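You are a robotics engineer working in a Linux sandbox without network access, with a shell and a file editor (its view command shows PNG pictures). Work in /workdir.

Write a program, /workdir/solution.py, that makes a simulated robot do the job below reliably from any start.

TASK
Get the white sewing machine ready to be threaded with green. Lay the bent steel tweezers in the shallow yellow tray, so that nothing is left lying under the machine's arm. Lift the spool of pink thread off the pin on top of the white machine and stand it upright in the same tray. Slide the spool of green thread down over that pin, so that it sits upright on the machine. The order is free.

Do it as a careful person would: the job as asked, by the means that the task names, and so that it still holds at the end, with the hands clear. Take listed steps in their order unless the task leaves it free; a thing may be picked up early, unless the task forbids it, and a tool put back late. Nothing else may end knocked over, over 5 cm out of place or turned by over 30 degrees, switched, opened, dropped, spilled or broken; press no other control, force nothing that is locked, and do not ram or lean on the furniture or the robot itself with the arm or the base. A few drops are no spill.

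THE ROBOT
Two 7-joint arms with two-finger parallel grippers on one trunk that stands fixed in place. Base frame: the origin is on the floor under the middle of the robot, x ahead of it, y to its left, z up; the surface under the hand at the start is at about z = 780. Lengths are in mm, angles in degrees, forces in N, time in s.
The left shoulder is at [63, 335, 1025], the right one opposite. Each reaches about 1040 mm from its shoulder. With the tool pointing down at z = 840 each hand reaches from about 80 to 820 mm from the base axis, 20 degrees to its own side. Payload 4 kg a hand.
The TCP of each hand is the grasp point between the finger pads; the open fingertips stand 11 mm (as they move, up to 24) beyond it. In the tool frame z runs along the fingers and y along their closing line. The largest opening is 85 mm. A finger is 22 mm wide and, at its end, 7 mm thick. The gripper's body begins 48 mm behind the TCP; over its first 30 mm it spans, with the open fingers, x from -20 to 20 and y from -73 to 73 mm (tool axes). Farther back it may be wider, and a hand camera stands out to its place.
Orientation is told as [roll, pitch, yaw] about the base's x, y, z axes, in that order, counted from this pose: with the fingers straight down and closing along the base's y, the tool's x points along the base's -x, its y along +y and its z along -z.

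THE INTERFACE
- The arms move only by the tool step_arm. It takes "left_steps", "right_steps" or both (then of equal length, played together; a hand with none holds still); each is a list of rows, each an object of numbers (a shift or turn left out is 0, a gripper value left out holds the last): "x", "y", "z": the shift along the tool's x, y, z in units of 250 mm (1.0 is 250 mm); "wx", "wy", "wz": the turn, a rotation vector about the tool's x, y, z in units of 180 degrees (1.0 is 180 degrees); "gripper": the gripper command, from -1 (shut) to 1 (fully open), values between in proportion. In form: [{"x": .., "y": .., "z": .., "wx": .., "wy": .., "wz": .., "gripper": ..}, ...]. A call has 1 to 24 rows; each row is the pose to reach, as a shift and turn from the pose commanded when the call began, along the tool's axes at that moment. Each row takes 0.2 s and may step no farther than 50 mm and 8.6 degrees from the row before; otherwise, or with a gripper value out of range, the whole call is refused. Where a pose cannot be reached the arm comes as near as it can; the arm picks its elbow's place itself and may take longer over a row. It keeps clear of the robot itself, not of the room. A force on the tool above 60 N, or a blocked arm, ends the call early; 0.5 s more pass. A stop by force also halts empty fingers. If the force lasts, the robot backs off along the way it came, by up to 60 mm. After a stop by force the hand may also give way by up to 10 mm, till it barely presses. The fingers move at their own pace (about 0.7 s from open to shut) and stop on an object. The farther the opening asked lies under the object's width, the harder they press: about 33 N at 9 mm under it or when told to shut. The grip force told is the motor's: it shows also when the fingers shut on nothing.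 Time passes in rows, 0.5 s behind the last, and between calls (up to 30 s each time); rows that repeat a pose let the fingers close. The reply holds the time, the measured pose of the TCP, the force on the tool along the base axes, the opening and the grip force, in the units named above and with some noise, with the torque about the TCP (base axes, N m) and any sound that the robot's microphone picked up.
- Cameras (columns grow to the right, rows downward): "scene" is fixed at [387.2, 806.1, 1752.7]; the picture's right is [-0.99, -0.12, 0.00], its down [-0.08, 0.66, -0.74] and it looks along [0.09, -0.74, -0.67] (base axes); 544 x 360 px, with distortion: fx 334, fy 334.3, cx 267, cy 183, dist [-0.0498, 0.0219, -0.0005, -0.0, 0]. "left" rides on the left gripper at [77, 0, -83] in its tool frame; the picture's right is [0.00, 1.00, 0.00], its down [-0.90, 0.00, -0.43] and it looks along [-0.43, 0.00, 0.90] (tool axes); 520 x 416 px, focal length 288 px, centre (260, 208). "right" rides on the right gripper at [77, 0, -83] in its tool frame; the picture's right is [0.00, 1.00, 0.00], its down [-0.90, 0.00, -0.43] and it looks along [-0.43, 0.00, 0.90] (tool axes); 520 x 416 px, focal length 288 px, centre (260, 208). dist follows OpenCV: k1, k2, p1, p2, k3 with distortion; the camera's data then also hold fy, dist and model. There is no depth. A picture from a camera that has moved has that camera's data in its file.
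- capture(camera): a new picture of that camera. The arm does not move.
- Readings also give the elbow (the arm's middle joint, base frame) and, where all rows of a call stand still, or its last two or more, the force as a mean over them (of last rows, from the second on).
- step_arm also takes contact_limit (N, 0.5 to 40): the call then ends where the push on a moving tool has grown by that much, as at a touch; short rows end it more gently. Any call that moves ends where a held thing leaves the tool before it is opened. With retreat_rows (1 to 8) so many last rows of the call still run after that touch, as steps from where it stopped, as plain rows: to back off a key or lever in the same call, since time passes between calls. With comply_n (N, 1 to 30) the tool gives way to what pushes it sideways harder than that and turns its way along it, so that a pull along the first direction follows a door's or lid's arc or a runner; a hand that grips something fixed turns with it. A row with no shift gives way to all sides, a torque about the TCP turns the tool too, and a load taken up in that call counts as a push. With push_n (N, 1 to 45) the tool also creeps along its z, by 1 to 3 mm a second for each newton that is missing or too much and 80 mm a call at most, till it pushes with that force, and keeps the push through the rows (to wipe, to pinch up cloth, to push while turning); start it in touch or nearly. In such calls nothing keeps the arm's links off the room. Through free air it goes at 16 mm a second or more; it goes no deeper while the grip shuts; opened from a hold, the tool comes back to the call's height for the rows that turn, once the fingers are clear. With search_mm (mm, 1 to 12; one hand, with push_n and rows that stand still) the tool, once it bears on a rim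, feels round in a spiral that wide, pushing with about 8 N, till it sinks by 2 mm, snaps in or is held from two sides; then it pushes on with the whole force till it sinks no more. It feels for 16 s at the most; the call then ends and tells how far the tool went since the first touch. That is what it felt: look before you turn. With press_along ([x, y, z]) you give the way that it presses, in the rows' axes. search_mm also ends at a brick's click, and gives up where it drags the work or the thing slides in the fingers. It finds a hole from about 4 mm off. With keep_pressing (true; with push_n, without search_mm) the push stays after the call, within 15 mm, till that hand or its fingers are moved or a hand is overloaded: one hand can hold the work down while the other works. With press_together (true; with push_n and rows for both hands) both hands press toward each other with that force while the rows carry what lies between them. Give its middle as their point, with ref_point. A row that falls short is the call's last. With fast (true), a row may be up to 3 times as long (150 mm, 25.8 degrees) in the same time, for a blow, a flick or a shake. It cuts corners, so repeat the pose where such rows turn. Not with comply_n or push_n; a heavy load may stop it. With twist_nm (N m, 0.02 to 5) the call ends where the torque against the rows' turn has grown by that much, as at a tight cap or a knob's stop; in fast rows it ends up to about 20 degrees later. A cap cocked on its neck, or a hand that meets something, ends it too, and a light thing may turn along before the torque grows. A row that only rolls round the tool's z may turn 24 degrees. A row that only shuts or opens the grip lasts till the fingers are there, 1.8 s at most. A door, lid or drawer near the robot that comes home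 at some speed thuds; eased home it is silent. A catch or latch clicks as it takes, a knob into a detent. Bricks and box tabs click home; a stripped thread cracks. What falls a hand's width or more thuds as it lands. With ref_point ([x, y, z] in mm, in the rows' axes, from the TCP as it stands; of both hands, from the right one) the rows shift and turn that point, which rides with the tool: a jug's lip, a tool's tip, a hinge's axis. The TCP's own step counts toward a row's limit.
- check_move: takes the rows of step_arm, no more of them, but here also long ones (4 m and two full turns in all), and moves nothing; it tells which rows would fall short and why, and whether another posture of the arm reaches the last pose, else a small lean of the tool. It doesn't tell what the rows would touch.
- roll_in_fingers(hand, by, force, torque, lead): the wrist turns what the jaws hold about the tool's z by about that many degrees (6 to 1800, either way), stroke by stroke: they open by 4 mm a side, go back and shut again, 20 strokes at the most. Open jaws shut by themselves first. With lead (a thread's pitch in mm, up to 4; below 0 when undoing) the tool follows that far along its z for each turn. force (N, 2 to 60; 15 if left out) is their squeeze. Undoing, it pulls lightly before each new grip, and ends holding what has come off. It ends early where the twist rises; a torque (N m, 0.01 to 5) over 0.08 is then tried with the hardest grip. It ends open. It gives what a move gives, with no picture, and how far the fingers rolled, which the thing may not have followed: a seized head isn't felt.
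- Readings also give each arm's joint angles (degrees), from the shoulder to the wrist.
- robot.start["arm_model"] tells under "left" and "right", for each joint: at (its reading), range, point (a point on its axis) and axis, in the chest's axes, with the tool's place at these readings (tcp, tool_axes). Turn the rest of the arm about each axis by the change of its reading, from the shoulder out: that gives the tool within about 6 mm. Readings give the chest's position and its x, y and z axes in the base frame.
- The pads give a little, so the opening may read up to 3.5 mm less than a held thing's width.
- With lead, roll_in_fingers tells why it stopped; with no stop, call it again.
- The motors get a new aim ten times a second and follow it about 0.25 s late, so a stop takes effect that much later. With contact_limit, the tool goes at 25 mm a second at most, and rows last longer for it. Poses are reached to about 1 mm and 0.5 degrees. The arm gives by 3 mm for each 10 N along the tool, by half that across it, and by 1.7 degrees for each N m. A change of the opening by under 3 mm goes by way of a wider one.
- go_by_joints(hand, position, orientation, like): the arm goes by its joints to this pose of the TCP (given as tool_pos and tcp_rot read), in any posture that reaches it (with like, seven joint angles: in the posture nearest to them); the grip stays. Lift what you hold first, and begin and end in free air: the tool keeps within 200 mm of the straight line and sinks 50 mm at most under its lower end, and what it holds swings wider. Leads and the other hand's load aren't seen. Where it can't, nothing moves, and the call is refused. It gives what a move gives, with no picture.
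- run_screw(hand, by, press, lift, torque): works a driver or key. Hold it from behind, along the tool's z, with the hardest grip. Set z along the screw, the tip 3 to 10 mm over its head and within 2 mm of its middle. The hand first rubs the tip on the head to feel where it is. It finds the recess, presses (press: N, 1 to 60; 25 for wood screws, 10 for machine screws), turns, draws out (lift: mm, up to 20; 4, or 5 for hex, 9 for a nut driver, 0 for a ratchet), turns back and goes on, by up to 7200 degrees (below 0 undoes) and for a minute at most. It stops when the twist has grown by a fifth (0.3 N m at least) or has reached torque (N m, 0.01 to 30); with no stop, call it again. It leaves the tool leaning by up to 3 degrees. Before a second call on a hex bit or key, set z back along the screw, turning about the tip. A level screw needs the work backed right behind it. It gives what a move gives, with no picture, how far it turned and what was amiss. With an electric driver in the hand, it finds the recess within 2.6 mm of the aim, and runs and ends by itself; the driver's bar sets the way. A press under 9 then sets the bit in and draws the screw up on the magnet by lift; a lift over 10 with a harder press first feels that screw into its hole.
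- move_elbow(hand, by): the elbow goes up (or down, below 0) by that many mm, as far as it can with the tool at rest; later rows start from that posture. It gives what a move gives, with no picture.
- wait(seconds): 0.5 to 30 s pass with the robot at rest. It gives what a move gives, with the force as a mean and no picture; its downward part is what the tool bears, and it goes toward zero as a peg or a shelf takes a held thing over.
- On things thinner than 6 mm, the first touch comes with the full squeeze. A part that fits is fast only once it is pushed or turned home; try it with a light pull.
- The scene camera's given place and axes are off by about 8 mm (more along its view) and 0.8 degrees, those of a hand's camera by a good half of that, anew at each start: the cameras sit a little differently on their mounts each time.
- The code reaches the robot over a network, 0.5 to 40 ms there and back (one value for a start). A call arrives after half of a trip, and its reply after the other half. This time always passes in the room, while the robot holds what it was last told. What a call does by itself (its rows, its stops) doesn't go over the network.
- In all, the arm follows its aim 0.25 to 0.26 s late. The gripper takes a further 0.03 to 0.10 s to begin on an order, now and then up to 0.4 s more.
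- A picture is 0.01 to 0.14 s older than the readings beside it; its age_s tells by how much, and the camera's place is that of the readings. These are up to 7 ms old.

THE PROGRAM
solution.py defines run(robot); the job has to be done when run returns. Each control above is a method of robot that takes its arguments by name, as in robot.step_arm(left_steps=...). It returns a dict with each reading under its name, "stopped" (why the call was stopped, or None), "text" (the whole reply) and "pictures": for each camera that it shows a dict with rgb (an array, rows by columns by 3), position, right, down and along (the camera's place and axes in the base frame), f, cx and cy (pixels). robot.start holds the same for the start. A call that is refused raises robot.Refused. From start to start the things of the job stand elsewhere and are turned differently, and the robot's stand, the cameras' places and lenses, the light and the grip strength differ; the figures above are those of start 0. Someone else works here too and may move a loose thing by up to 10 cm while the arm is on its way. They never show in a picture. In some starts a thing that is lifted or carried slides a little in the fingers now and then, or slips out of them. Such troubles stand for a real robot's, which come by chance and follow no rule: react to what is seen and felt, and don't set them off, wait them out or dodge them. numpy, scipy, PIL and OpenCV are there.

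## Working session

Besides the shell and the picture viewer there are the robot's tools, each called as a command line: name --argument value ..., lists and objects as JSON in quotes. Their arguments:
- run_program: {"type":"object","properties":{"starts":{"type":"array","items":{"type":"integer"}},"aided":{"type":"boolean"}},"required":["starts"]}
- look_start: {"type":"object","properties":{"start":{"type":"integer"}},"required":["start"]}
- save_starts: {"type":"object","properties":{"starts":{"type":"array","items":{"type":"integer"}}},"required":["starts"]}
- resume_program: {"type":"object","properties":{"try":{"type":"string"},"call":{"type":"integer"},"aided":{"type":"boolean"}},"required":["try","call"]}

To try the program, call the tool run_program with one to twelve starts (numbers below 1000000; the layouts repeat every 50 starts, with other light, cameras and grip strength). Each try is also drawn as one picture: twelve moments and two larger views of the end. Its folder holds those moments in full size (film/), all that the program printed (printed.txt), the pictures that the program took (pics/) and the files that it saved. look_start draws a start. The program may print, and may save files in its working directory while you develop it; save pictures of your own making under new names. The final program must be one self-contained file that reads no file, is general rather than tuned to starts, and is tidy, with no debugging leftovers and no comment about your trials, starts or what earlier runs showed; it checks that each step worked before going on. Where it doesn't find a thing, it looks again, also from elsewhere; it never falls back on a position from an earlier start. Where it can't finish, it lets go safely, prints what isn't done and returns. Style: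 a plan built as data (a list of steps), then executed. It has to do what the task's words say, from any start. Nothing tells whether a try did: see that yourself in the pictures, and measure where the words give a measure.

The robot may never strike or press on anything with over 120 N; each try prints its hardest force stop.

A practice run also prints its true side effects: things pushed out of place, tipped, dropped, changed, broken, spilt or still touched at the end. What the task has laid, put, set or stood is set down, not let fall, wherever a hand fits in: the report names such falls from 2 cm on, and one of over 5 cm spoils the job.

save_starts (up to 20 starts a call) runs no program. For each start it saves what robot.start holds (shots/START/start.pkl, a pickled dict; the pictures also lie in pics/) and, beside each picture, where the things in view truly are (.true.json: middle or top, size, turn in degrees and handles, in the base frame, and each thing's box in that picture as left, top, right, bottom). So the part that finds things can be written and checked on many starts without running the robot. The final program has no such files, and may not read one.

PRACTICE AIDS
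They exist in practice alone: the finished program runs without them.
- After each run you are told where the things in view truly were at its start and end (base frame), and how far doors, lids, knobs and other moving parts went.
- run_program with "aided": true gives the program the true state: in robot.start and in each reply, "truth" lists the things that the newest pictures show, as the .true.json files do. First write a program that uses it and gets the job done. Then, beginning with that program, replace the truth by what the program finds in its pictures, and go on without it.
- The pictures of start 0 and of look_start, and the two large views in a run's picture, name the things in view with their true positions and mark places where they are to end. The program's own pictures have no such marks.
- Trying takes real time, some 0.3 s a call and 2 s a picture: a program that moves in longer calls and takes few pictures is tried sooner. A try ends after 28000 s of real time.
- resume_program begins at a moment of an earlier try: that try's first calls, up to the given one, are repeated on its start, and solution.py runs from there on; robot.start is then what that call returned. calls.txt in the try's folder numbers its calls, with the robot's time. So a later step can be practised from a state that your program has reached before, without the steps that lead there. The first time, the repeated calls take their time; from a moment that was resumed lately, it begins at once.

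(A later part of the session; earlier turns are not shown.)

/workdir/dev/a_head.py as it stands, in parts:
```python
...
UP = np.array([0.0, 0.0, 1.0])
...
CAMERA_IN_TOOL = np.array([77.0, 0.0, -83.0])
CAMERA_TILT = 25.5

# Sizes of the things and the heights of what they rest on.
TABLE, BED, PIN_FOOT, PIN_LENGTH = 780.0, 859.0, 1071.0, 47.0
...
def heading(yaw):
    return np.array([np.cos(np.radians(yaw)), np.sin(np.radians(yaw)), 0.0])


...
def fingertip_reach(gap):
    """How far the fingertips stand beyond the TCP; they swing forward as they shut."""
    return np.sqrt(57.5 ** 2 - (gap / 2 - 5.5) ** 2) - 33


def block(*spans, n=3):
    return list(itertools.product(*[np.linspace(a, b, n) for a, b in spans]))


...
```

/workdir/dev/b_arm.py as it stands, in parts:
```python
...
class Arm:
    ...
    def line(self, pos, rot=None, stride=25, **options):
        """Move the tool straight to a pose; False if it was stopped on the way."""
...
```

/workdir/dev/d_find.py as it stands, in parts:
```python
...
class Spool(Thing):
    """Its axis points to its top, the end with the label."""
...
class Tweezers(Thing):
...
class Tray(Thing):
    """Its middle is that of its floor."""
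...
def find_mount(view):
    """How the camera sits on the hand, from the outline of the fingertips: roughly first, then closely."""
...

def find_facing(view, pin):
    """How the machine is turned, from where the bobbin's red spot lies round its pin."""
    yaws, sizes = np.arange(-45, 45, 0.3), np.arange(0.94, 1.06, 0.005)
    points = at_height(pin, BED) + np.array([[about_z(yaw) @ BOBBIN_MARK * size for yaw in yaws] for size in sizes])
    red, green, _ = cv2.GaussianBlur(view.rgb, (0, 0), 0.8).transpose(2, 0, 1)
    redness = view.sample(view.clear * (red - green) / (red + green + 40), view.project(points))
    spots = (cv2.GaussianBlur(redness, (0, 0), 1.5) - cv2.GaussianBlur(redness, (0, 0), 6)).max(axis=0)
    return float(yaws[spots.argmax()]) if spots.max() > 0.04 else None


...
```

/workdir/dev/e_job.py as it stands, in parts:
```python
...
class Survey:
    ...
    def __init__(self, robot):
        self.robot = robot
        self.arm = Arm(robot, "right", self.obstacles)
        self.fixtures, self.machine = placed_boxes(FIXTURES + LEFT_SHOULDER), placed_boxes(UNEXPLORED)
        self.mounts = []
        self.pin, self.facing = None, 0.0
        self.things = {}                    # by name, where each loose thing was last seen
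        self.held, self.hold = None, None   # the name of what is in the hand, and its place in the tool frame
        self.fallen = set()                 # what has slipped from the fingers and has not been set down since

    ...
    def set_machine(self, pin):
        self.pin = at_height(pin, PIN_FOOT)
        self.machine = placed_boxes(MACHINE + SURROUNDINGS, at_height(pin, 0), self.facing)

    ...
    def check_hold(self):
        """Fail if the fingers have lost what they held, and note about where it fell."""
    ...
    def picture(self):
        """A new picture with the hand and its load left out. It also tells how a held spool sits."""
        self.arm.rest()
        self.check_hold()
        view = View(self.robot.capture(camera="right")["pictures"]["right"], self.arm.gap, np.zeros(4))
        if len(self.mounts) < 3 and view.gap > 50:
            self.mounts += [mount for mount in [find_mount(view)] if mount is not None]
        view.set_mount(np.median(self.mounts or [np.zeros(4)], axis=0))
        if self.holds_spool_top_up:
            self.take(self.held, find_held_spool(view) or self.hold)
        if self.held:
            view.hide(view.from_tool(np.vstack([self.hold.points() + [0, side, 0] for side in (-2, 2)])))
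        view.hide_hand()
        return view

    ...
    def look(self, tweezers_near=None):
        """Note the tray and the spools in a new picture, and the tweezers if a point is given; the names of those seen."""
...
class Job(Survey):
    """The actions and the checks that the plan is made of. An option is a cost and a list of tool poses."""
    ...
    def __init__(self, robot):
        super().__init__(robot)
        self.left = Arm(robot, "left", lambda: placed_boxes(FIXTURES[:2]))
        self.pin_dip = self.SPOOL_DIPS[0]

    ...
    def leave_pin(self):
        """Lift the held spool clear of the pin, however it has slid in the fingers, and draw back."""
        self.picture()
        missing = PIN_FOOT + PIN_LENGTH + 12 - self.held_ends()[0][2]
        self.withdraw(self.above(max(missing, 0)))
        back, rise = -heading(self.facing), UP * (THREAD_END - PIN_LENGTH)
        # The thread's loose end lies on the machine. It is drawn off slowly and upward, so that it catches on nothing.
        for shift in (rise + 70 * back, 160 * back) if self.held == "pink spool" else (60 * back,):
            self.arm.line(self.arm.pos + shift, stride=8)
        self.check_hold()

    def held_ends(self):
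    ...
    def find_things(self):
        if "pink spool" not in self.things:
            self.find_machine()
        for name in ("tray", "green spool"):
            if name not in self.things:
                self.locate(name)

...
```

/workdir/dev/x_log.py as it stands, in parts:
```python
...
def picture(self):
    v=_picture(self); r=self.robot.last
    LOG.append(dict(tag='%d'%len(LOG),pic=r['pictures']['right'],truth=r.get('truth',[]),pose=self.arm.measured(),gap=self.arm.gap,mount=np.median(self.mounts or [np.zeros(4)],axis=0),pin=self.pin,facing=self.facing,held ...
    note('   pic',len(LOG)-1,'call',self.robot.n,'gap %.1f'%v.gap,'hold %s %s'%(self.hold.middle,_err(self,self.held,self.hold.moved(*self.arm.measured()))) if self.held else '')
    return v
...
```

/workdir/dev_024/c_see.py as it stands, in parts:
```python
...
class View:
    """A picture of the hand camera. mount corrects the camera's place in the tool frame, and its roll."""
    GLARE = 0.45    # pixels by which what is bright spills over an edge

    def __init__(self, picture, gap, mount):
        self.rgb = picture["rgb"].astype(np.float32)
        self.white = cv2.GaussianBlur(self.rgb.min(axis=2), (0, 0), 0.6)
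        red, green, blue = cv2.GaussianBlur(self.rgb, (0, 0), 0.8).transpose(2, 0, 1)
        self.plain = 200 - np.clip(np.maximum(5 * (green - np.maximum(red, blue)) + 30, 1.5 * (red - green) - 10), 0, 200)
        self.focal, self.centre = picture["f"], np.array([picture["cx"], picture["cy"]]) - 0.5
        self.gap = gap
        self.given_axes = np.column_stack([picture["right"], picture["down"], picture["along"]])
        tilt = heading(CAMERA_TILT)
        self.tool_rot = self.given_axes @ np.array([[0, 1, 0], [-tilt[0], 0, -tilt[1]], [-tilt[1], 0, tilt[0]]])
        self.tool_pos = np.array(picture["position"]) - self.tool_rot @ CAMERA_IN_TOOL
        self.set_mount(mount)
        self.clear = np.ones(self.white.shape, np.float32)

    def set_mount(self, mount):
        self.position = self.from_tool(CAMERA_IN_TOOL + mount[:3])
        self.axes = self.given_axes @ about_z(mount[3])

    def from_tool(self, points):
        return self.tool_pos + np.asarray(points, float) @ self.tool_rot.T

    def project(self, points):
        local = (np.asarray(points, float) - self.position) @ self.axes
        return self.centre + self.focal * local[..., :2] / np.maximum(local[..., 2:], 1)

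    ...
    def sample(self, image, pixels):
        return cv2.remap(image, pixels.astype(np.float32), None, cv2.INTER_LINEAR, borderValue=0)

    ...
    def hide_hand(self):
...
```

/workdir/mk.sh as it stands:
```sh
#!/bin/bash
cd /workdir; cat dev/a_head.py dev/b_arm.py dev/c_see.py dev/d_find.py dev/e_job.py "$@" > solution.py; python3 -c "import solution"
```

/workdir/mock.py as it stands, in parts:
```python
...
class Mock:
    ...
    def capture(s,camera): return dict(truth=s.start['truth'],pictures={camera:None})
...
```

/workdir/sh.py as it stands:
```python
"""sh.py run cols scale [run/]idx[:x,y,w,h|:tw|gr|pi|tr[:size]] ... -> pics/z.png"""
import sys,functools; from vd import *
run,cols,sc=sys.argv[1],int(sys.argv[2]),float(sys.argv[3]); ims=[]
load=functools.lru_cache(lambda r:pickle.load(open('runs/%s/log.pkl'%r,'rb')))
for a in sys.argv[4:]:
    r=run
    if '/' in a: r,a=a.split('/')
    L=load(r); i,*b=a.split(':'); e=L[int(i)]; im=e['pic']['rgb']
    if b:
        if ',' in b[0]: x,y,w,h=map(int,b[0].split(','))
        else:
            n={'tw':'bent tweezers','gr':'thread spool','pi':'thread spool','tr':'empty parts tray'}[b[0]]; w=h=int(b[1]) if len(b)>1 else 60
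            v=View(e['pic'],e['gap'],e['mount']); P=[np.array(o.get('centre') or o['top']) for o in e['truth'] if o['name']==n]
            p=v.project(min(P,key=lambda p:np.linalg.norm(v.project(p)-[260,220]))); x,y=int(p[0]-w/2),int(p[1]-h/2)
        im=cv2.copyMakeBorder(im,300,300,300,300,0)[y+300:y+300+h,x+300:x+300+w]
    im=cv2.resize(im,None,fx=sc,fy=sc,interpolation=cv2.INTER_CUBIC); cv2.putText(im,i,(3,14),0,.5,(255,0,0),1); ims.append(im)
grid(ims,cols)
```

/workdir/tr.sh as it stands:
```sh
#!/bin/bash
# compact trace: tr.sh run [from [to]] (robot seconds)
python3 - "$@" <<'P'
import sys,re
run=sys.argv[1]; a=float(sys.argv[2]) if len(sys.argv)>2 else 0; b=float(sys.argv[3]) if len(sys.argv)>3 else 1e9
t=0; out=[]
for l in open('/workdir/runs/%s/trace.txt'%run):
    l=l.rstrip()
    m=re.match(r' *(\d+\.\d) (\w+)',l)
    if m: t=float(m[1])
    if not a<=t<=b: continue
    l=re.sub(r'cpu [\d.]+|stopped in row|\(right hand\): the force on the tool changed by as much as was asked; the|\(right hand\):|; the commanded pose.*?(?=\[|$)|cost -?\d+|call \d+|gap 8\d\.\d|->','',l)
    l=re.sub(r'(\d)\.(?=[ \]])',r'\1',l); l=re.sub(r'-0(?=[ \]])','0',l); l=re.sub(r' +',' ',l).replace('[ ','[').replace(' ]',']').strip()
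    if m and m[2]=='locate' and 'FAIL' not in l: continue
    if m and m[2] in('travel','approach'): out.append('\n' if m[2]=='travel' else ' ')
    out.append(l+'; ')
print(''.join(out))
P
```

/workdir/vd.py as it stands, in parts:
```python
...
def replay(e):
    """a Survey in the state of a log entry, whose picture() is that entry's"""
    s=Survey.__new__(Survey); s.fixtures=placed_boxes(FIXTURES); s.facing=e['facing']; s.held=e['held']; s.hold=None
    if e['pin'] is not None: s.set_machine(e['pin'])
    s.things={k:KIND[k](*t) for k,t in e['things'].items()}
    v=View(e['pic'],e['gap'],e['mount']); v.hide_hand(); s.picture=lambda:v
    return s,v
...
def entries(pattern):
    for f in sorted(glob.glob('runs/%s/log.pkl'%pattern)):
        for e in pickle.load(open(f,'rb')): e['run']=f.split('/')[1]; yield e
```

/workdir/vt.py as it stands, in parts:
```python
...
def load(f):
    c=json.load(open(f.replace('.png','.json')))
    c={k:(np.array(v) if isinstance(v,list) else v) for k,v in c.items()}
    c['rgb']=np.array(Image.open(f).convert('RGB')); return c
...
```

resume_program --try "036_start114" --call 50

```text
start 114: the program ran to its end; ended at 309 s after 64 calls; force stops 0; side effects: none; picture: runs/043_start114/film.png
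truly, at the start (base frame, mm): bent tweezers middle [818.0, -76.0, 865.0], turned 62.0 degrees; empty parts tray top [520.0, 180.0, 782.0], turned -90.0 degrees; thread spool middle [852.0, -205.0, 1093.0], turned 96.0 degrees; thread spool middle [581.0, -1.0, 801.0], turned 66.0 degrees; front machine spool pin top [852.0, -205.0, 1071.0], turned -90.0 degrees
truly, at the end (base frame, mm): bent tweezers middle [522.0, 181.0, 787.0], turned 57.0 degrees; empty parts tray top [521.0, 180.0, 782.0], turned -90.0 degrees; thread spool middle [508.0, 101.0, 801.0], turned 170.0 degrees; thread spool middle [581.0, -1.0, 801.0], turned 66.0 degrees; front machine spool pin top [852.0, -205.0, 1071.0], turned -90.0 degrees; needle thread middle [793.0, 23.0, 867.0]; bobbin thread middle [791.0, 26.0, 858.0]; front machine bobbin cover middle [796.0, -2.0, 861.0], slid to 0.0 (shut 0.0, open 32.0); bobbin middle [797.0, 0.0, 853.0], turned -90.0 degrees; front machine threader grip middle [826.0, 22.0, 917.0], turned to -0.0 degrees (shut 0.0, open 10.0); front machine needle bar middle [830.0, 0.0, 930.0], slid to 0.0 (shut 0.0, open 32.0); front machine tension dial middle [808.0, -62.0, 1073.0], turned to 81.0 degrees (shut 0.0, open 200.0); front machine needle clamp screw middle [830.0, -14.0, 910.0], turned to 0.0 degrees (shut 0.0, open 180.0); front machine presser foot middle [843.0, -1.0, 895.0], slid to -0.0 (shut 0.0, open 9.0); sewing machine middle [807.0, -102.0, 949.0], turned -90.0 degrees; front machine stitch dial middle [746.0, -208.0, 1010.0], turned to 0.0 degrees (shut 0.0, open 180.0)
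truly, parts that move: front machine bobbin winder slides from 0 (shut) to 10 (open) mm: 0 at the start, 0 to 0 on the way, 0 at the end; front machine stitch dial turns from 0 (shut) to 180 (open) degrees: 0 at the start, 0 to 0 on the way, 0 at the end; front machine tension dial turns from 0 (shut) to 200 (open) degrees: 80 at the start, 80 to 81 on the way, 81 at the end; rear machine stitch dial turns from 0 (shut) to 180 (open) degrees: 0 at the start, 0 to 0 on the way, 0 at the end; rear machine bobbin winder slides from 0 (shut) to 10 (open) mm: 0 at the start, 0 to 0 on the way, 0 at the end; front machine stitch length dial turns from 0 (shut) to 120 (open) degrees: 40 at the start, 40 to 40 on the way, 40 at the end; front machine take-up lever slides from 0 (shut) to 46 (open) mm: 0 at the start, 0 to 0 on the way, 0 at the end; rear machine stitch length dial turns from 0 (shut) to 120 (open) degrees: 40 at the start, 40 to 40 on the way, 40 at the end
shut 133.0 27.5
stop 9 stopped (right hand): the held thing left the tool; the commanded pose is now the measured one 0.0
```

```bash
cd /workdir; cat > tv18.py <<'P'
from vd import *
rows={}
for e in entries('0[23][1467]_start*'):
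    if int(e['tag'])>5 or e['gap']<50 or not e['mount'].any(): continue
    v=View(e['pic'],e['gap'],e['mount']); half,tip=v.gap/2,fingertip_reach(v.gap)
    pts=np.array(block((11,11),(half+2,half+5),(tip-8,tip-32),n=7)); pts=np.vstack([pts,pts*[1,-1,1]])
    pad=np.median(v.sample(v.rgb,v.project(v.from_tool(pts))[None])[0],0)
    px=v.rgb.reshape(-1,3); b=np.median(px[px[:,1]>np.percentile(px[:,1],50)],0)
    rows.setdefault(e['run'],[]).append((*(pad/pad[1])[[0,2]],pad[1],*(b/b[1])[[0,2]],b[1]))
A=[]
for r,a in rows.items():
    a=np.array(a); A.append(a[0])
    if r[:3]=='036': print(r,'pad',a[0,:3],'sd',a.std(0)[:2],'bright',a[0,3:],'sd',a.std(0)[3:5],'ratio',a[0,:2]/a[0,3:5])
A=np.array(A); print(np.median(A,0),A.std(0),(A[:,:2]/A[:,3:5]).std(0)); print(A.min(0),A.max(0))
P
python3 tv18.py
```

```text
036_start106 pad [  0.99   1.06 160.92] sd [0.01 0.01] bright [  1.03   0.9  198.  ] sd [0.01 0.02] ratio [0.96 1.18]
036_start111 pad [  0.97   1.09 152.  ] sd [0.01 0.01] bright [  1.01   0.91 188.  ] sd [0.   0.02] ratio [0.96 1.19]
036_start113 pad [  0.98   1.05 141.  ] sd [0.   0.01] bright [  1.02   0.87 182.  ] sd [0.   0.02] ratio [0.96 1.2 ]
036_start116 pad [  0.97   1.07 142.13] sd [0.   0.01] bright [  1.01   0.9  169.  ] sd [0.01 0.02] ratio [0.96 1.19]
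036_start121 pad [  0.98   1.06 140.36] sd [0.01 0.01] bright [  1.02   0.89 176.  ] sd [0.   0.02] ratio [0.96 1.19]
036_start155 pad [  1.     1.08 186.62] sd [0.   0.01] bright [  1.04   0.92 229.  ] sd [0.01 0.01] ratio [0.96 1.18]
036_start29 pad [  0.97   1.08 141.53] sd [0.01 0.01] bright [  1.01   0.93 169.  ] sd [0.01 0.02] ratio [0.96 1.16]
036_start54 pad [  0.99   1.07 170.12] sd [0.01 0.01] bright [  1.02   0.92 212.  ] sd [0.   0.01] ratio [0.97 1.17]
036_start62 pad [  0.98   1.1  153.75] sd [0.   0.01] bright [  1.02   0.93 196.  ] sd [0.   0.01] ratio [0.97 1.18]
036_start65 pad [  0.8    1.23 155.  ] sd [0.   0.01] bright [  0.83   1.04 198.  ] sd [0.   0.01] ratio [0.96 1.18]
036_start77 pad [  0.89   1.12 145.25] sd [0.   0.01] bright [  0.93   0.95 179.  ] sd [0.01 0.02] ratio [0.96 1.17]
[  0.98   1.07 154.82   1.02   0.9  196.  ] [ 0.05  0.04 21.85  0.05  0.03 18.53] [0.01 0.02]
[  0.8    0.97  50.58   0.83   0.86 165.  ] [  1.09   1.23 186.62   1.15   1.04 232.  ]
```

```bash
cd /workdir && python3 - <<'P'
f='dev/a_head.py'; s=open(f).read()
s=s.replace("CAMERA_TILT = 25.5\n","CAMERA_TILT = 25.5\nPAD_GREY = np.array([0.98, 1.0, 1.07])      # the colour of the finger pads' edges in white light\n")
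open(f,'w').write(s)
f='dev/c_see.py'; s=open(f).read()
s=s.replace('''    """A picture of the hand camera. mount corrects the camera's place in the tool frame, and its roll."""''','''    """A picture of the hand camera. mount corrects its place in the tool frame and its roll, gains its colour cast."""''')
s=s.replace('''    def __init__(self, picture, gap, mount):
        self.rgb = picture["rgb"].astype(np.float32)
''','''    def __init__(self, picture, gap, mount=(0, 0, 0, 0), gains=1):
        self.rgb = np.minimum(picture["rgb"] * gains, 255).astype(np.float32)
''')
open(f,'w').write(s)
f='dev/d_find.py'; s=open(f).read()
s=s.replace('''def find_facing(''','''def find_gains(view):
    """The factors that take out the picture's colour cast, from the grey edges of the finger pads."""
    half, tip = view.gap / 2, fingertip_reach(view.gap)
    edge = np.array(block((11, 11), (half + 2, half + 5), (tip - 8, tip - 32), n=7))
    grey = np.median(view.sample(view.rgb, view.project(view.from_tool([edge, edge * [1, -1, 1]]))), axis=(0, 1))
    return PAD_GREY * grey[1] / grey


def find_facing(''')
open(f,'w').write(s)
f='dev/e_job.py'; s=open(f).read()
s=s.replace('''        self.mounts = []
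''','''        self.mounts, self.gains = [], []    # what the first pictures tell of the camera
''')
s=s.replace('''        view = View(self.robot.capture(camera="right")["pictures"]["right"], self.arm.gap, np.zeros(4))
        if len(self.mounts) < 3 and view.gap > 50:
            self.mounts += [mount for mount in [find_mount(view)] if mount is not None]
        view.set_mount(np.median(self.mounts or [np.zeros(4)], axis=0))
''','''        picture, gap = self.robot.capture(camera="right")["pictures"]["right"], self.arm.gap
        mount = find_mount(View(picture, gap)) if len(self.mounts) < 3 and gap > 50 else None
        if mount is not None:
            self.mounts.append(mount)
            self.gains.append(find_gains(View(picture, gap, mount)))
        view = View(picture, gap, *[np.median(found, axis=0) for found in (self.mounts, self.gains) if found])
''')
open(f,'w').write(s)
f='dev/x_log.py'; s=open(f).read()
s=s.replace("mount=np.median(self.mounts or [np.zeros(4)],axis=0),","mount=np.median(self.mounts or [np.zeros(4)],axis=0),gains=np.median(self.gains or [np.ones(3)],axis=0),")
open(f,'w').write(s)
f='vd.py'; s=open(f).read()
s=s.replace("v=View(e['pic'],e['gap'],e['mount']); v.hide_hand()","v=View(e['pic'],e['gap'],e['mount'],e.get('gains',1)); v.hide_hand()")
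s=s.replace("""        for e in pickle.load(open(f,'rb')): e['run']=f.split('/')[1]; yield e""","""        L=pickle.load(open(f,'rb'))
        G=[find_gains(View(e['pic'],e['gap'],e['mount'])) for e in L[:3] if e['gap']>50 and e['mount'].any()]
        for e in L: e['run']=f.split('/')[1]; e.setdefault('gains',np.median(G or [np.ones(3)],axis=0)); yield e""")
open(f,'w').write(s)
P
cat > tv19.py <<'P'
"""all finders on all logged pictures, with and without white balance"""
from vd import *
import sys,collections
TRUE={'tray':'empty parts tray','tweezers':'bent tweezers','pink spool':'thread spool','green spool':'thread spool'}
C=collections.Counter(); runs=sorted({r.split('/')[1] for p in sys.argv[2:] for r in glob.glob('runs/%s/log.pkl'%p)})[int(sys.argv[1])::2]
for run in runs:
  for e in list(entries(run))[:24]:
    if 'near' not in e or e['held'] or not e['mount'].any(): continue
    res=[]
    for g in (1,e['gains']):
        s,v=replay(dict(e,gains=g)); s.note=lambda n,t,rough:s.things.__setitem__(n,t)
        if 'tray' not in s.things and e['near'] is not None: break
        seen=s.look(e['near']); r={}
        for n in seen:
            T=[np.array(o.get('centre') or o['top']) for o in e['truth'] if o['name']==TRUE[n]]
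            r[n]=min([np.linalg.norm((s.things[n].middle-t)[:2]) for t in T],default=-1)
        res.append(r)
    if len(res)<2: continue
    for n in res[0].keys()|res[1].keys():
        a,b=res[0].get(n),res[1].get(n); C[n,a is not None,b is not None]+=1
        if (b is None or b>12 or (a is not None and b>a+3)): print(run,e['tag'],n,a and round(a,1),b and round(b,1),flush=True)
  if int(sys.argv[1])>=0 and np.abs(e['gains']-1).max()>.06: print(run,'gains',e['gains'])
print(sorted(C.items()))
P
(OMP_NUM_THREADS=1 python3 tv19.py 0 '036_*' '031_*' '024_*' & OMP_NUM_THREADS=1 python3 tv19.py 1 '036_*' '031_*' '024_*'; wait)
```

```text
024_start5 19 pink spool 11.4 12.3
024_start7 gains [0.9  1.   1.08]
031_start13 2 tray 13.6 13.6
031_start12 16 pink spool 13.7 13.7
031_start12 18 pink spool 14.0 14.0
031_start19 17 pink spool 18.1 19.1
036_start113 7 tweezers 12.5 12.5
036_start155 14 pink spool 20.2 19.2
036_start155 16 pink spool 18.2 17.5
036_start155 17 pink spool 25.0 24.9
Still running in the background as job /tmp/bash_jobs.1000/7ecaea62dcbf (pid 8862).
```

```bash
cd /workdir && tail -n +10 /tmp/bash_jobs.1000/7ecaea62dcbf/stdout; tail -3 /tmp/bash_jobs.1000/7ecaea62dcbf/stderr; ./tr.sh 036_start155 130 300
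```

```text
036_start155 17 pink spool 25.0 24.9
036_start65 2 tray None 12.9
036_start121 15 pink spool 15.0 14.0
036_start65 5 tray None 13.6
036_start65 8 green spool 11.8 13.3
036_start65 9 tray None 13.0
036_start65 12 tray None 13.1
036_start65 13 tray None 22.9
036_start65 19 tray None 13.4
036_start65 22 tray None 23.7
036_start65 23 tray None 12.6
036_start65 gains [1.22 1.   0.87]
[(('green spool', False, True), 4), (('green spool', True, True), 80), (('pink spool', True, True), 65), (('tray', False, True), 18), (('tray', True, True), 95), (('tweezers', True, True), 50)]
036_start77 2 green spool 13.8 13.3
036_start77 gains [1.1  1.   0.96]
[(('green spool', True, True), 71), (('pink spool', True, True), 84), (('tray', False, True), 1), (('tray', True, True), 127), (('tweezers', True, True), 66)]

131.4 travel [729 -155 1168] yaw 0 dip 29; pic 9; saw pi err[1 0 -1] 0/0;  132.4 approach pink spool [798 -155 1163] yaw 0 dip 29; shut pink spool gap 27.3 [-5.8 -0.9 9.7] [87 0 -50]; pic 10 gap 27.3 hold [-6 -0.2 9.6] pi err[1 0 -1] 0/0; pic 11 gap 27.3 hold [-5.9 -0.2 9.4] pi err[1 0 0] 0/0; 
168.3 travel [397 146 902] yaw 29 dip 30; pic 12 gap 27.3 hold [-5.9 -0.1 9.3] pi err[0 0 0] 0/0; saw tr err[1 -1 0] 0;  169.3 approach tray [483 195 813] yaw 29 dip 30; stop 14 [483 194.6 813.4] [-0.3 0.8 -0.8] gap 27.3; 181.6 lower [483 195 813] 0.2; 182.5 release 38.0; 
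191.5 travel [453 68 899] yaw 74 dip 33; pic 13; saw pi err[2 3 -3] 0/0 | tr err[2 1 0] 0; 
199.0 travel [478 -288 896] yaw 59 dip 33; pic 14; saw gr err[1 1 0] 0/0 | pi err[2 3 -3] 0/0 | tr err[2 1 0] 0; 
203.6 travel [505 -237 877] yaw 59 dip 29; pic 15; saw gr err[1 1 0] 0/0 | pi err[2 3 -3] 0/0 | tr err[2 1 0] 0;  204.6 approach green spool [539 -178 872] yaw 59 dip 29; stop 4 [536.6 -183.2 819.3] [0.1 0.6 0.3] gap 46.4; 
215.5 travel [475 -289 896] yaw 59 dip 33; pic 16; saw gr err[1 1 0] 0/0 | pi err[2 3 -3] 0/0 | tr err[2 1 0] 0; 
221.1 travel [438 -267 877] yaw 69 dip 29; pic 17; saw gr err[1 1 0] 0/0 | pi err[2 3 -3] 0/0 | tr err[2 1 0] 0;  222.1 approach green spool [462 -202 872] yaw 69 dip 29; shut green spool gap 27.5 [-5.9 0.6 9.2] [87 0 -50]; 
242.4 travel [741 -177 1158] yaw 19 dip 29; pic 18 gap 27.5 hold [-6.7 -0.1 8.4] gr err[0 0 0] 0/0; saw;  243.4 approach [799 -157 1103] yaw 19 dip 30; stop 22 [798.1 -157.1 1102.7] [0.1 -0.3 0.7] gap 27.5; 254.1 lower [799 -157 1103] 0.2; pic 19 gap 27.5 hold [-6.6 0 8.3] gr err[1 0 0] 1/1; 255.1 seated True; 256.8 release 46; 
261.0 travel [676 -189 1157] yaw 14 dip 26; pic 20; saw gr err[2 0 -1] 0/0; 
267.5 travel [459 175 938] yaw 74 dip 66; pic 21; saw tr err[2 1 0] 0 | tw err[4 6 -1] 1 clarity 0.93; 
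276.8 travel [454 71 896] yaw 74 dip 33; pic 22; saw pi err[2 4 -3] 0/0 | tr err[2 1 0] 0; 
288.9 travel [673 -156 1156] yaw 0 dip 26; pic 23; saw gr err[2 0 0] 0/0; 
296.4 travel [385 -150 1300] yaw 0 dip 22; 
```

```bash
cd /workdir && python3 - <<'P'
f='dev/e_job.py'; s=open(f).read()
s=s.replace('''            self.arm.line(self.arm.pos + shift, stride=8)
        self.check_hold()
''','''            self.arm.line(self.arm.pos + shift, stride=8)
            self.check_hold()
''')
open(f,'w').write(s)
P
cat > dev/x_res.py <<'P'

_init = Job.__init__
def init(j, robot):
    _init(j, robot)
    j.set_machine(np.array([852, -205, 1071.]))
    j.things = {"tray": Tray(np.array([520, 180, 782.]), heading(90)), "tweezers": Tweezers(np.array([522, 181, 786.]), heading(57)),
                "green spool": Spool(np.array([581, -1, 801.5]), UP), "pink spool": Spool(np.array([812, -205, 1075.]), UP)}
    j.fallen = {"pink spool"}
Job.__init__ = init
P
./mk.sh dev/x_log.py dev/x_res.py
```

```text
(no output)
```

resume_program --try "042_start114" --call 56 --aided true

```text
start 114: the program ran to its end; ended at 2380 s after 838 calls; force stops 0; side effects: lint brush was pushed out of place; parts tray was pushed out of place; swatch calico was pushed out of place; picture: runs/044_start114/film.png
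truly, at the start (base frame, mm): bent tweezers middle [818.0, -76.0, 865.0], turned 62.0 degrees; empty parts tray top [520.0, 180.0, 782.0], turned -90.0 degrees; thread spool middle [852.0, -205.0, 1093.0], turned 96.0 degrees; thread spool middle [581.0, -1.0, 801.0], turned 66.0 degrees; front machine spool pin top [852.0, -205.0, 1071.0], turned -90.0 degrees
truly, at the end (base frame, mm): bent tweezers middle [758.0, -360.0, 797.0], turned 62.0 degrees; empty parts tray top [598.0, -34.0, 782.0], turned 93.0 degrees; thread spool middle [606.0, 0.0, 804.0], turned -47.0 degrees; thread spool middle [852.0, -206.0, 1093.0], turned -34.0 degrees; front machine spool pin top [852.0, -205.0, 1071.0], turned -90.0 degrees
truly, parts that move: front machine bobbin winder slides from 0 (shut) to 10 (open) mm: 0 at the start, 0 to 0 on the way, 0 at the end; front machine stitch dial turns from 0 (shut) to 180 (open) degrees: 0 at the start, 0 to 0 on the way, 0 at the end; front machine tension dial turns from 0 (shut) to 200 (open) degrees: 80 at the start, 80 to 80 on the way, 80 at the end; rear machine stitch dial turns from 0 (shut) to 180 (open) degrees: 0 at the start, 0 to 0 on the way, 0 at the end; rear machine bobbin winder slides from 0 (shut) to 10 (open) mm: 0 at the start, 0 to 0 on the way, 0 at the end; front machine stitch length dial turns from 0 (shut) to 120 (open) degrees: 40 at the start, 40 to 40 on the way, 40 at the end; front machine take-up lever slides from 0 (shut) to 46 (open) mm: 0 at the start, 0 to 0 on the way, 0 at the end; rear machine stitch length dial turns from 0 (shut) to 120 (open) degrees: 40 at the start, 40 to 40 on the way, 40 at the end
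Trying to stand the pink spool in the tray: things keep moving.
Trying to stand the pink spool in the tray: things keep moving.
Trying to stand the pink spool in the tray: things keep moving.
Trying to stand the pink spool in the tray: things keep moving.
Trying to stand the pink spool in the tray: there is no sight of the tray.
Trying to slide the green spool over the pin: the fingers lost the green spool.
Trying to slide the green spool over the pin: the fingers lost the green spool.
Trying to slide the green spool over the pin: the green spool has to be laid down and taken anew.
Trying to lay the tweezers in the tray: there is no clear way to the tweezers.
Trying to lay the tweezers in the tray: there is no clear way to the tweezers.
Trying to lay the tweezers in the tray: something is in the way.
Trying to stand the pink spool in the tray: the pink spool has to be laid down and taken anew.
Trying to stand the pink spool in the tray: something is in the way.
Trying to stand the pink spool in the tray: something is in the way.
Trying to stand the pink spool in the tray: something is in the way.
Trying to stand the pink spool in the tray: there is no sight of the tray.
Trying to lay the tweezers in the tray: there is no clear way to the tray.
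Trying to lay the tweezers in the tray: there is no clear way to the tray.
Trying to lay the tweezers in the tray: there is no clear way to the tray.
Trying to lay the tweezers in the tray: there is no clear way to the tray.
Trying to lay the tweezers in the tray: there is no clear way to the tray.
Not done: lay the tweezers in the tray.
```

```bash
cd /workdir; ./tr.sh 044_start114 0 420 | cut -c1-420
```

```text
157.4 travel [506 123 938] yaw 75 dip 66; pic 0; saw gr err[-1 1 0] 0/0 | pi err[-1 0 -3] 90/90 y-87 | tr err[-1 0 0] 0 | tw err[0 0 -1] 1 clarity 0.91; 
172.9 travel [512 34 889] yaw 75 dip 33; pic 1; saw gr err[-1 1 0] 0/0 | pi err[0 3 -3] 90/90 y-87 | tr err[-1 1 0] 0; 
188.9 travel [550 102 921] yaw -87 dip 119; pic 2; saw pi err[-1 17 -3] 90/90 y-178 | tr err[1 1 0] 0; 
199.4 travel [498 179 925] yaw 1 dip 65; pic 3; saw gr err[-1 1 0] 0/0 | pi err[0 0 -3] 90/90 y-87 | tr err[0 2 0] 0; 
207.6 travel [550 99 920] yaw -87 dip 119; pic 4; saw pi err[-1 18 -3] 90/90 y-178 | tr err[2 1 0] 0; 
214.6 travel [498 180 925] yaw 1 dip 65; pic 5; saw gr err[-1 1 0] 0/0 | pi err[0 0 -3] 90/90 y-87 | tr err[0 2 0] 0;  215.7 approach pink spool FAIL things keep moving; 
225.4 travel [512 34 889] yaw 75 dip 33; pic 6; saw gr err[0 1 0] 0/0 | pi err[0 3 -3] 90/90 y-87 | tr err[-1 1 0] 0; 
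236.8 travel [549 102 921] yaw -87 dip 119; pic 7; saw tr err[1 2 0] 0; 
247.5 travel [512 37 889] yaw 75 dip 33; pic 8; saw gr err[0 1 0] 0/0 | pi err[0 3 -3] 90/90 y-87 | tr err[-1 1 0] 0; 
261.3 travel [549 102 921] yaw -87 dip 119; pic 9; saw pi err[-2 17 -3] 90/90 y-178 | tr err[1 1 0] 0; 
271.2 travel [467 198 903] yaw -13 dip 45; pic 10; saw gr err[0 2 0] 0/0 | pi err[1 0 -3] 90/90 y-87 | tr err[-1 2 0] 0; 
282.5 travel [551 98 921] yaw -87 dip 119; pic 11; saw pi err[-1 18 -3] 90/90 y-178 | tr err[2 1 0] 0;  283.6 approach pink spool FAIL things keep moving; 
292.8 travel [512 52 889] yaw 75 dip 33; pic 12; saw pi err[-1 3 -3] 90/90 y-87 | tr err[-1 1 0] 0; 
303.1 travel [550 102 921] yaw -87 dip 119; pic 13; saw pi err[-1 18 -3] 90/90 y-178 | tr err[1 1 0] 0; 
312.0 travel [498 180 925] yaw 1 dip 65; pic 14; saw gr err[0 1 0] 0/0 | pi err[0 0 -3] 90/90 y-87 | tr err[0 2 0] 0; 
321.3 travel [550 99 920] yaw -87 dip 119; pic 15; saw pi err[-1 18 -3] 90/90 y-178 | tr err[1 1 0] 0; 
329.5 travel [498 179 925] yaw 1 dip 65; pic 16; saw gr err[0 1 0] 0/0 | pi err[0 0 -3] 90/90 y-87 | tr err[0 2 0] 0;  330.5 approach pink spool FAIL things keep moving; 
340.1 travel [512 34 889] yaw 75 dip 33; pic 17; saw gr err[0 1 0] 0/0 | pi err[0 3 -3] 90/90 y-87 | tr err[-1 1 0] 0; 
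351.1 travel [550 102 921] yaw -87 dip 119; pic 18; saw pi err[-1 18 -3] 90/90 y-178 | tr err[1 1 0] 0; 
359.3 travel [498 179 925] yaw 1 dip 65; pic 19; saw gr err[-1 1 0] 0/0 | pi err[0 0 -3] 90/90 y-87 | tr err[0 2 0] 0; 
367.8 travel [549 99 921] yaw -87 dip 119; pic 20; saw pi err[-1 18 -3] 90/90 y-178 | tr err[1 2 0] 0; 
374.6 travel [498 180 925] yaw 1 dip 65; pic 21; saw gr err[0 1 0] 0/0 | pi err[0 0 -3] 90/90 y-87 | tr err[0 2 0] 0;  375.6 approach pink spool FAIL things keep moving; 
385.9 travel [512 34 889] yaw 75 dip 33; pic 22; saw gr err[0 1 0] 0/0 | pi err[0 3 -3] 90/90 y-87 | tr err[-1 1 0] 0; 
396.4 travel [550 102 921] yaw -87 dip 119; pic 23; saw pi err[-1 17 -3] 90/90 y-178 | tr err[1 1 0] 0; 
404.6 travel [498 179 925] yaw 1 dip 65; pic 24; saw gr err[0 1 0] 0/0 | pi err[0 0 -3] 90/90 y-87 | tr err[0 2 0] 0; 
414.6 travel [550 99 920] yaw -87 dip 119; pic 25; saw pi err[0 4 -3] 90/90 y-87 | tr err[1 1 0] 0;  415.6 approach pink spool [548 153 869] yaw -87 dip 119; shut pink spool gap 28.9 [-4.1 1.5 20.7] [87 0 -50]; 
```

```bash
cd /workdir && ./tr.sh 044_start114 415 760 | cut -c1-400; python3 sh.py 044_start114 4 2 1:pi:200 2:160,60,200,200 3:pi:200 25:160,60,200,200
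```

```text
 415.6 approach pink spool [548 153 869] yaw -87 dip 119; shut pink spool gap 28.9 [-4.1 1.5 20.7] [87 0 -50]; 
457.0 travel [503 38 905] yaw 75 dip 30; pic 26 gap 28.9 hold [-4.1 1.5 20.7] pi err[1 2 -4] 0/180; saw; 
460.7 travel [488 52 877] yaw 75 dip 33; pic 27 gap 28.9 hold [-4.1 1.5 20.7] pi err[1 2 -4] 3/177; saw; 
468.0 travel [410 -335 1009] yaw 75 dip 33; pic 28 gap 28.9 hold [-4.1 1.5 20.7] pi err[1 2 -4] 3/176; saw gr err[-1 2 0] 0/0; 
474.3 travel [410 -85 1009] yaw 75 dip 33; pic 29 gap 28.9 hold [-4.1 1.5 20.7] pi err[1 2 -4] 3/177; saw; 
479.4 travel [570 -185 1009] yaw 75 dip 33; pic 30 gap 28.9 hold [-4.1 1.5 20.7] pi err[1 2 -4] 3/177; saw; 
484.6 travel [570 -355 1009] yaw 75 dip 33; pic 31 gap 28.9 hold [-4.1 1.5 20.7] pi err[1 2 -4] 3/176; saw gr err[-1 2 0] 0/0; 
490.9 travel [410 -555 1009] yaw 75 dip 33; pic 32 gap 28.9 hold [-4.1 1.5 20.7] pi err[1 2 -4] 3/176; saw gr err[-1 2 0] 0/0; 
498.8 travel [590 15 1009] yaw 75 dip 33; pic 33 gap 28.9 hold [-4.1 1.5 20.7] pi err[1 2 -4] 3/176; saw; 
508.2 travel [483 -611 1009] yaw 59 dip 33; pic 34 gap 28.9 hold [-4.1 1.5 20.7] pi err[2 2 -4] 3/177; saw gr err[-1 2 0] 0/0; 
533.6 travel [402 125 877] yaw 25 dip 33; pic 35 gap 28.9 hold [-4.1 1.5 20.7] pi err[2 1 -4] 3/177; saw; 
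547.0 travel [391 -329 1009] yaw 70 dip 33; pic 36 gap 28.9 hold [-4.1 1.5 20.7] pi err[1 2 -4] 3/176; saw gr err[-1 2 0] 0/0; 
552.5 travel [451 -92 1009] yaw 85 dip 33; pic 37 gap 28.9 hold [-4.1 1.5 20.7] pi err[1 2 -4] 3/176; saw; 
562.6 travel [398 4 1009] yaw 10 dip 33; pic 38 gap 28.9 hold [-2.3 0.9 17.4] pi err[1 0 0] 3/176; saw; 
567.9 travel [408 -44 1009] yaw -20 dip 33; pic 39 gap 28.9 hold [-2.3 0.9 17.4] pi err[0 0 0] 3/177; saw gr err[-1 2 0] 0/0; 
581.0 travel [290 -478 1009] yaw 40 dip 33; pic 40 gap 28.9 hold [-2.3 0.9 17.4] pi err[0 0 0] 3/177; saw gr err[-1 2 0] 0/0; 
592.4 travel [436 144 1009] yaw 25 dip 33; pic 41 gap 28.9 hold [-2.3 0.9 17.4] pi err[0 0 0] 3/176; saw gr err[-1 2 0] 0/0; 
603.7 travel [420 -558 1009] yaw 40 dip 33; pic 42 gap 28.9 hold [-2.3 0.9 17.4] pi err[0 0 0] 3/176; saw gr err[-1 2 0] 0/0; 
613.6 travel [534 48 877] yaw 95 dip 33; pic 43 gap 28.9 hold [-2.3 0.9 17.4] pi err[-1 0 0] 3/176; saw; 
621.2 travel [553 -329 1009] yaw 110 dip 33; pic 44 gap 28.9 hold [-2.3 0.9 17.4] pi err[0 0 0] 2/177; saw gr err[-3 11 0] 0/0; 
627.9 travel [493 -92 1009] yaw 95 dip 33; pic 45 gap 28.9 hold [-2.3 0.9 17.4] pi err[0 1 0] 3/177; saw; 
632.7 travel [591 -189 1009] yaw 80 dip 33; pic 46 gap 28.9 hold [-2.3 0.9 17.4] pi err[0 0 0] 3/176; saw; 
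637.5 travel [591 -359 1009] yaw 80 dip 33; pic 47 gap 28.9 hold [-2.3 0.9 17.4] pi err[0 0 0] 3/177; saw gr err[-3 11 0] 0/0; 
643.9 travel [431 -559 1009] yaw 80 dip 33; pic 48 gap 28.9 hold [-2.3 0.9 17.4] pi err[0 0 0] 3/176; saw gr err[-3 11 0] 0/0; 
651.5 travel [611 11 1009] yaw 80 dip 33; pic 49 gap 28.9 hold [-2.3 0.9 17.4] pi err[0 0 0] 3/176; saw; 
662.3 travel [501 -621 1009] yaw 65 dip 33; pic 50 gap 28.9 hold [-2.3 0.9 17.4] pi err[0 1 -1] 3/176; saw gr err[-3 11 0] 0/0; 663.3 locate tray FAIL there is no sight of the tray;  663.3 approach tray FAIL there is no sight of the tray; 
671.7 travel [508 -303 900] yaw 119 dip 30; pic 51 gap 28.9 hold [-21.2 0.2 32.6] pi err[-3 3 -23] 19/180; saw gr err[-3 11 0] 0/0; 
678.5 travel [492 -334 958] yaw 119 dip 49; pic 52 gap 28.9 hold [-21.2 0.2 32.6] pi err[1 -4 -24] 0/160; saw gr err[-3 11 0] 0/0;  679.5 approach [454 -269 840] yaw 119 dip 49; stop 5 [454.5 -272.2 876.5] [0.2 0.2 0.3] gap 28.9; 
697.8 travel [452 -226 917] yaw 90 dip 139; pic 53 gap 28.9 hold [-18.4 -0.3 29.6] pi err[-1 -20 4] 90/70 y89; saw;  698.8 approach [452 -231 807] yaw 90 dip 139; stop 9 [452.7 -230.4 820.8] [0.3 -0.5 -0.5] gap 28.9; 705.9 lower [452 -231 807] 14.0; 706.9 release 40.0; 
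719.1 travel [418 -394 911] yaw 75 dip 33; pic 54; saw gr err[-3 11 0] 0/0 | pi err[0 3 -2] 90/90 y-90 | tr err[-1 0 0] 0; 
726.7 travel [549 -174 896] yaw 75 dip 33; pic 55; saw gr err[0 1 0] 0/0; 
732.8 travel [586 -129 877] yaw 90 dip 29; pic 56; saw gr err[0 1 0] 0/0;  733.9 approach green spool [586 -60 872] yaw 90 dip 29; shut green spool gap 27.5 [-6.8 0.5 10.6] [87 0 -50]; STOP joints stopped the held thing left the tool; 
753.2 travel None;  753.2 approach FAIL the fingers lost the green spool; 
758.1 travel [641 -164 879] yaw 75 dip 33; pic 57; saw gr err[0 2 0] 90/90 y-125; 
```

View /workdir/pics/z.png

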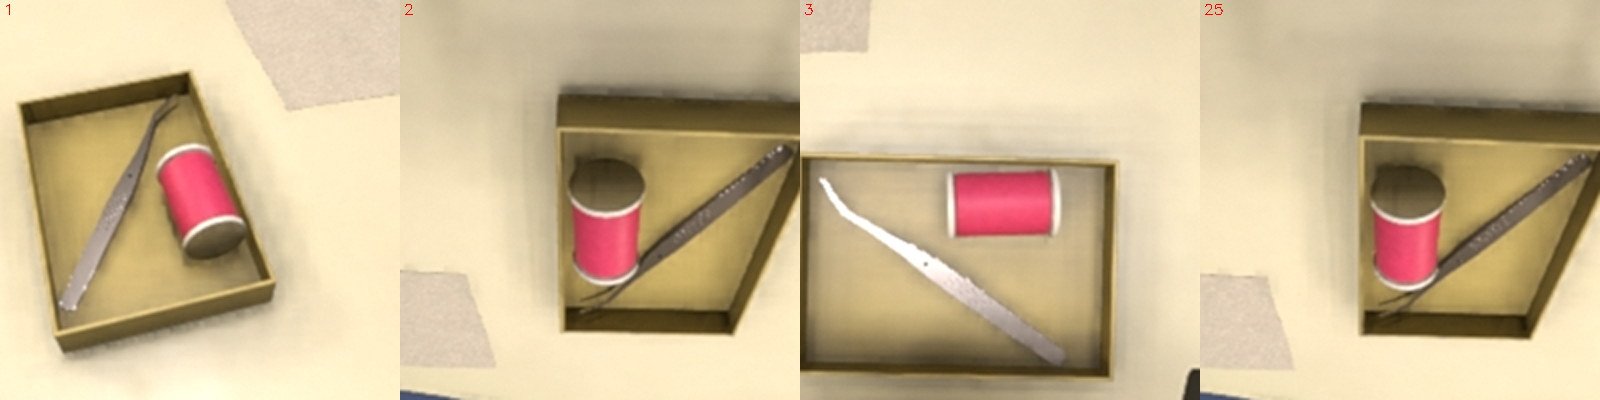

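```bash
cd /workdir && python3 sh.py 044_start114 3 0.9 25 26 29 38 51 54
```

```text
(no output)
```

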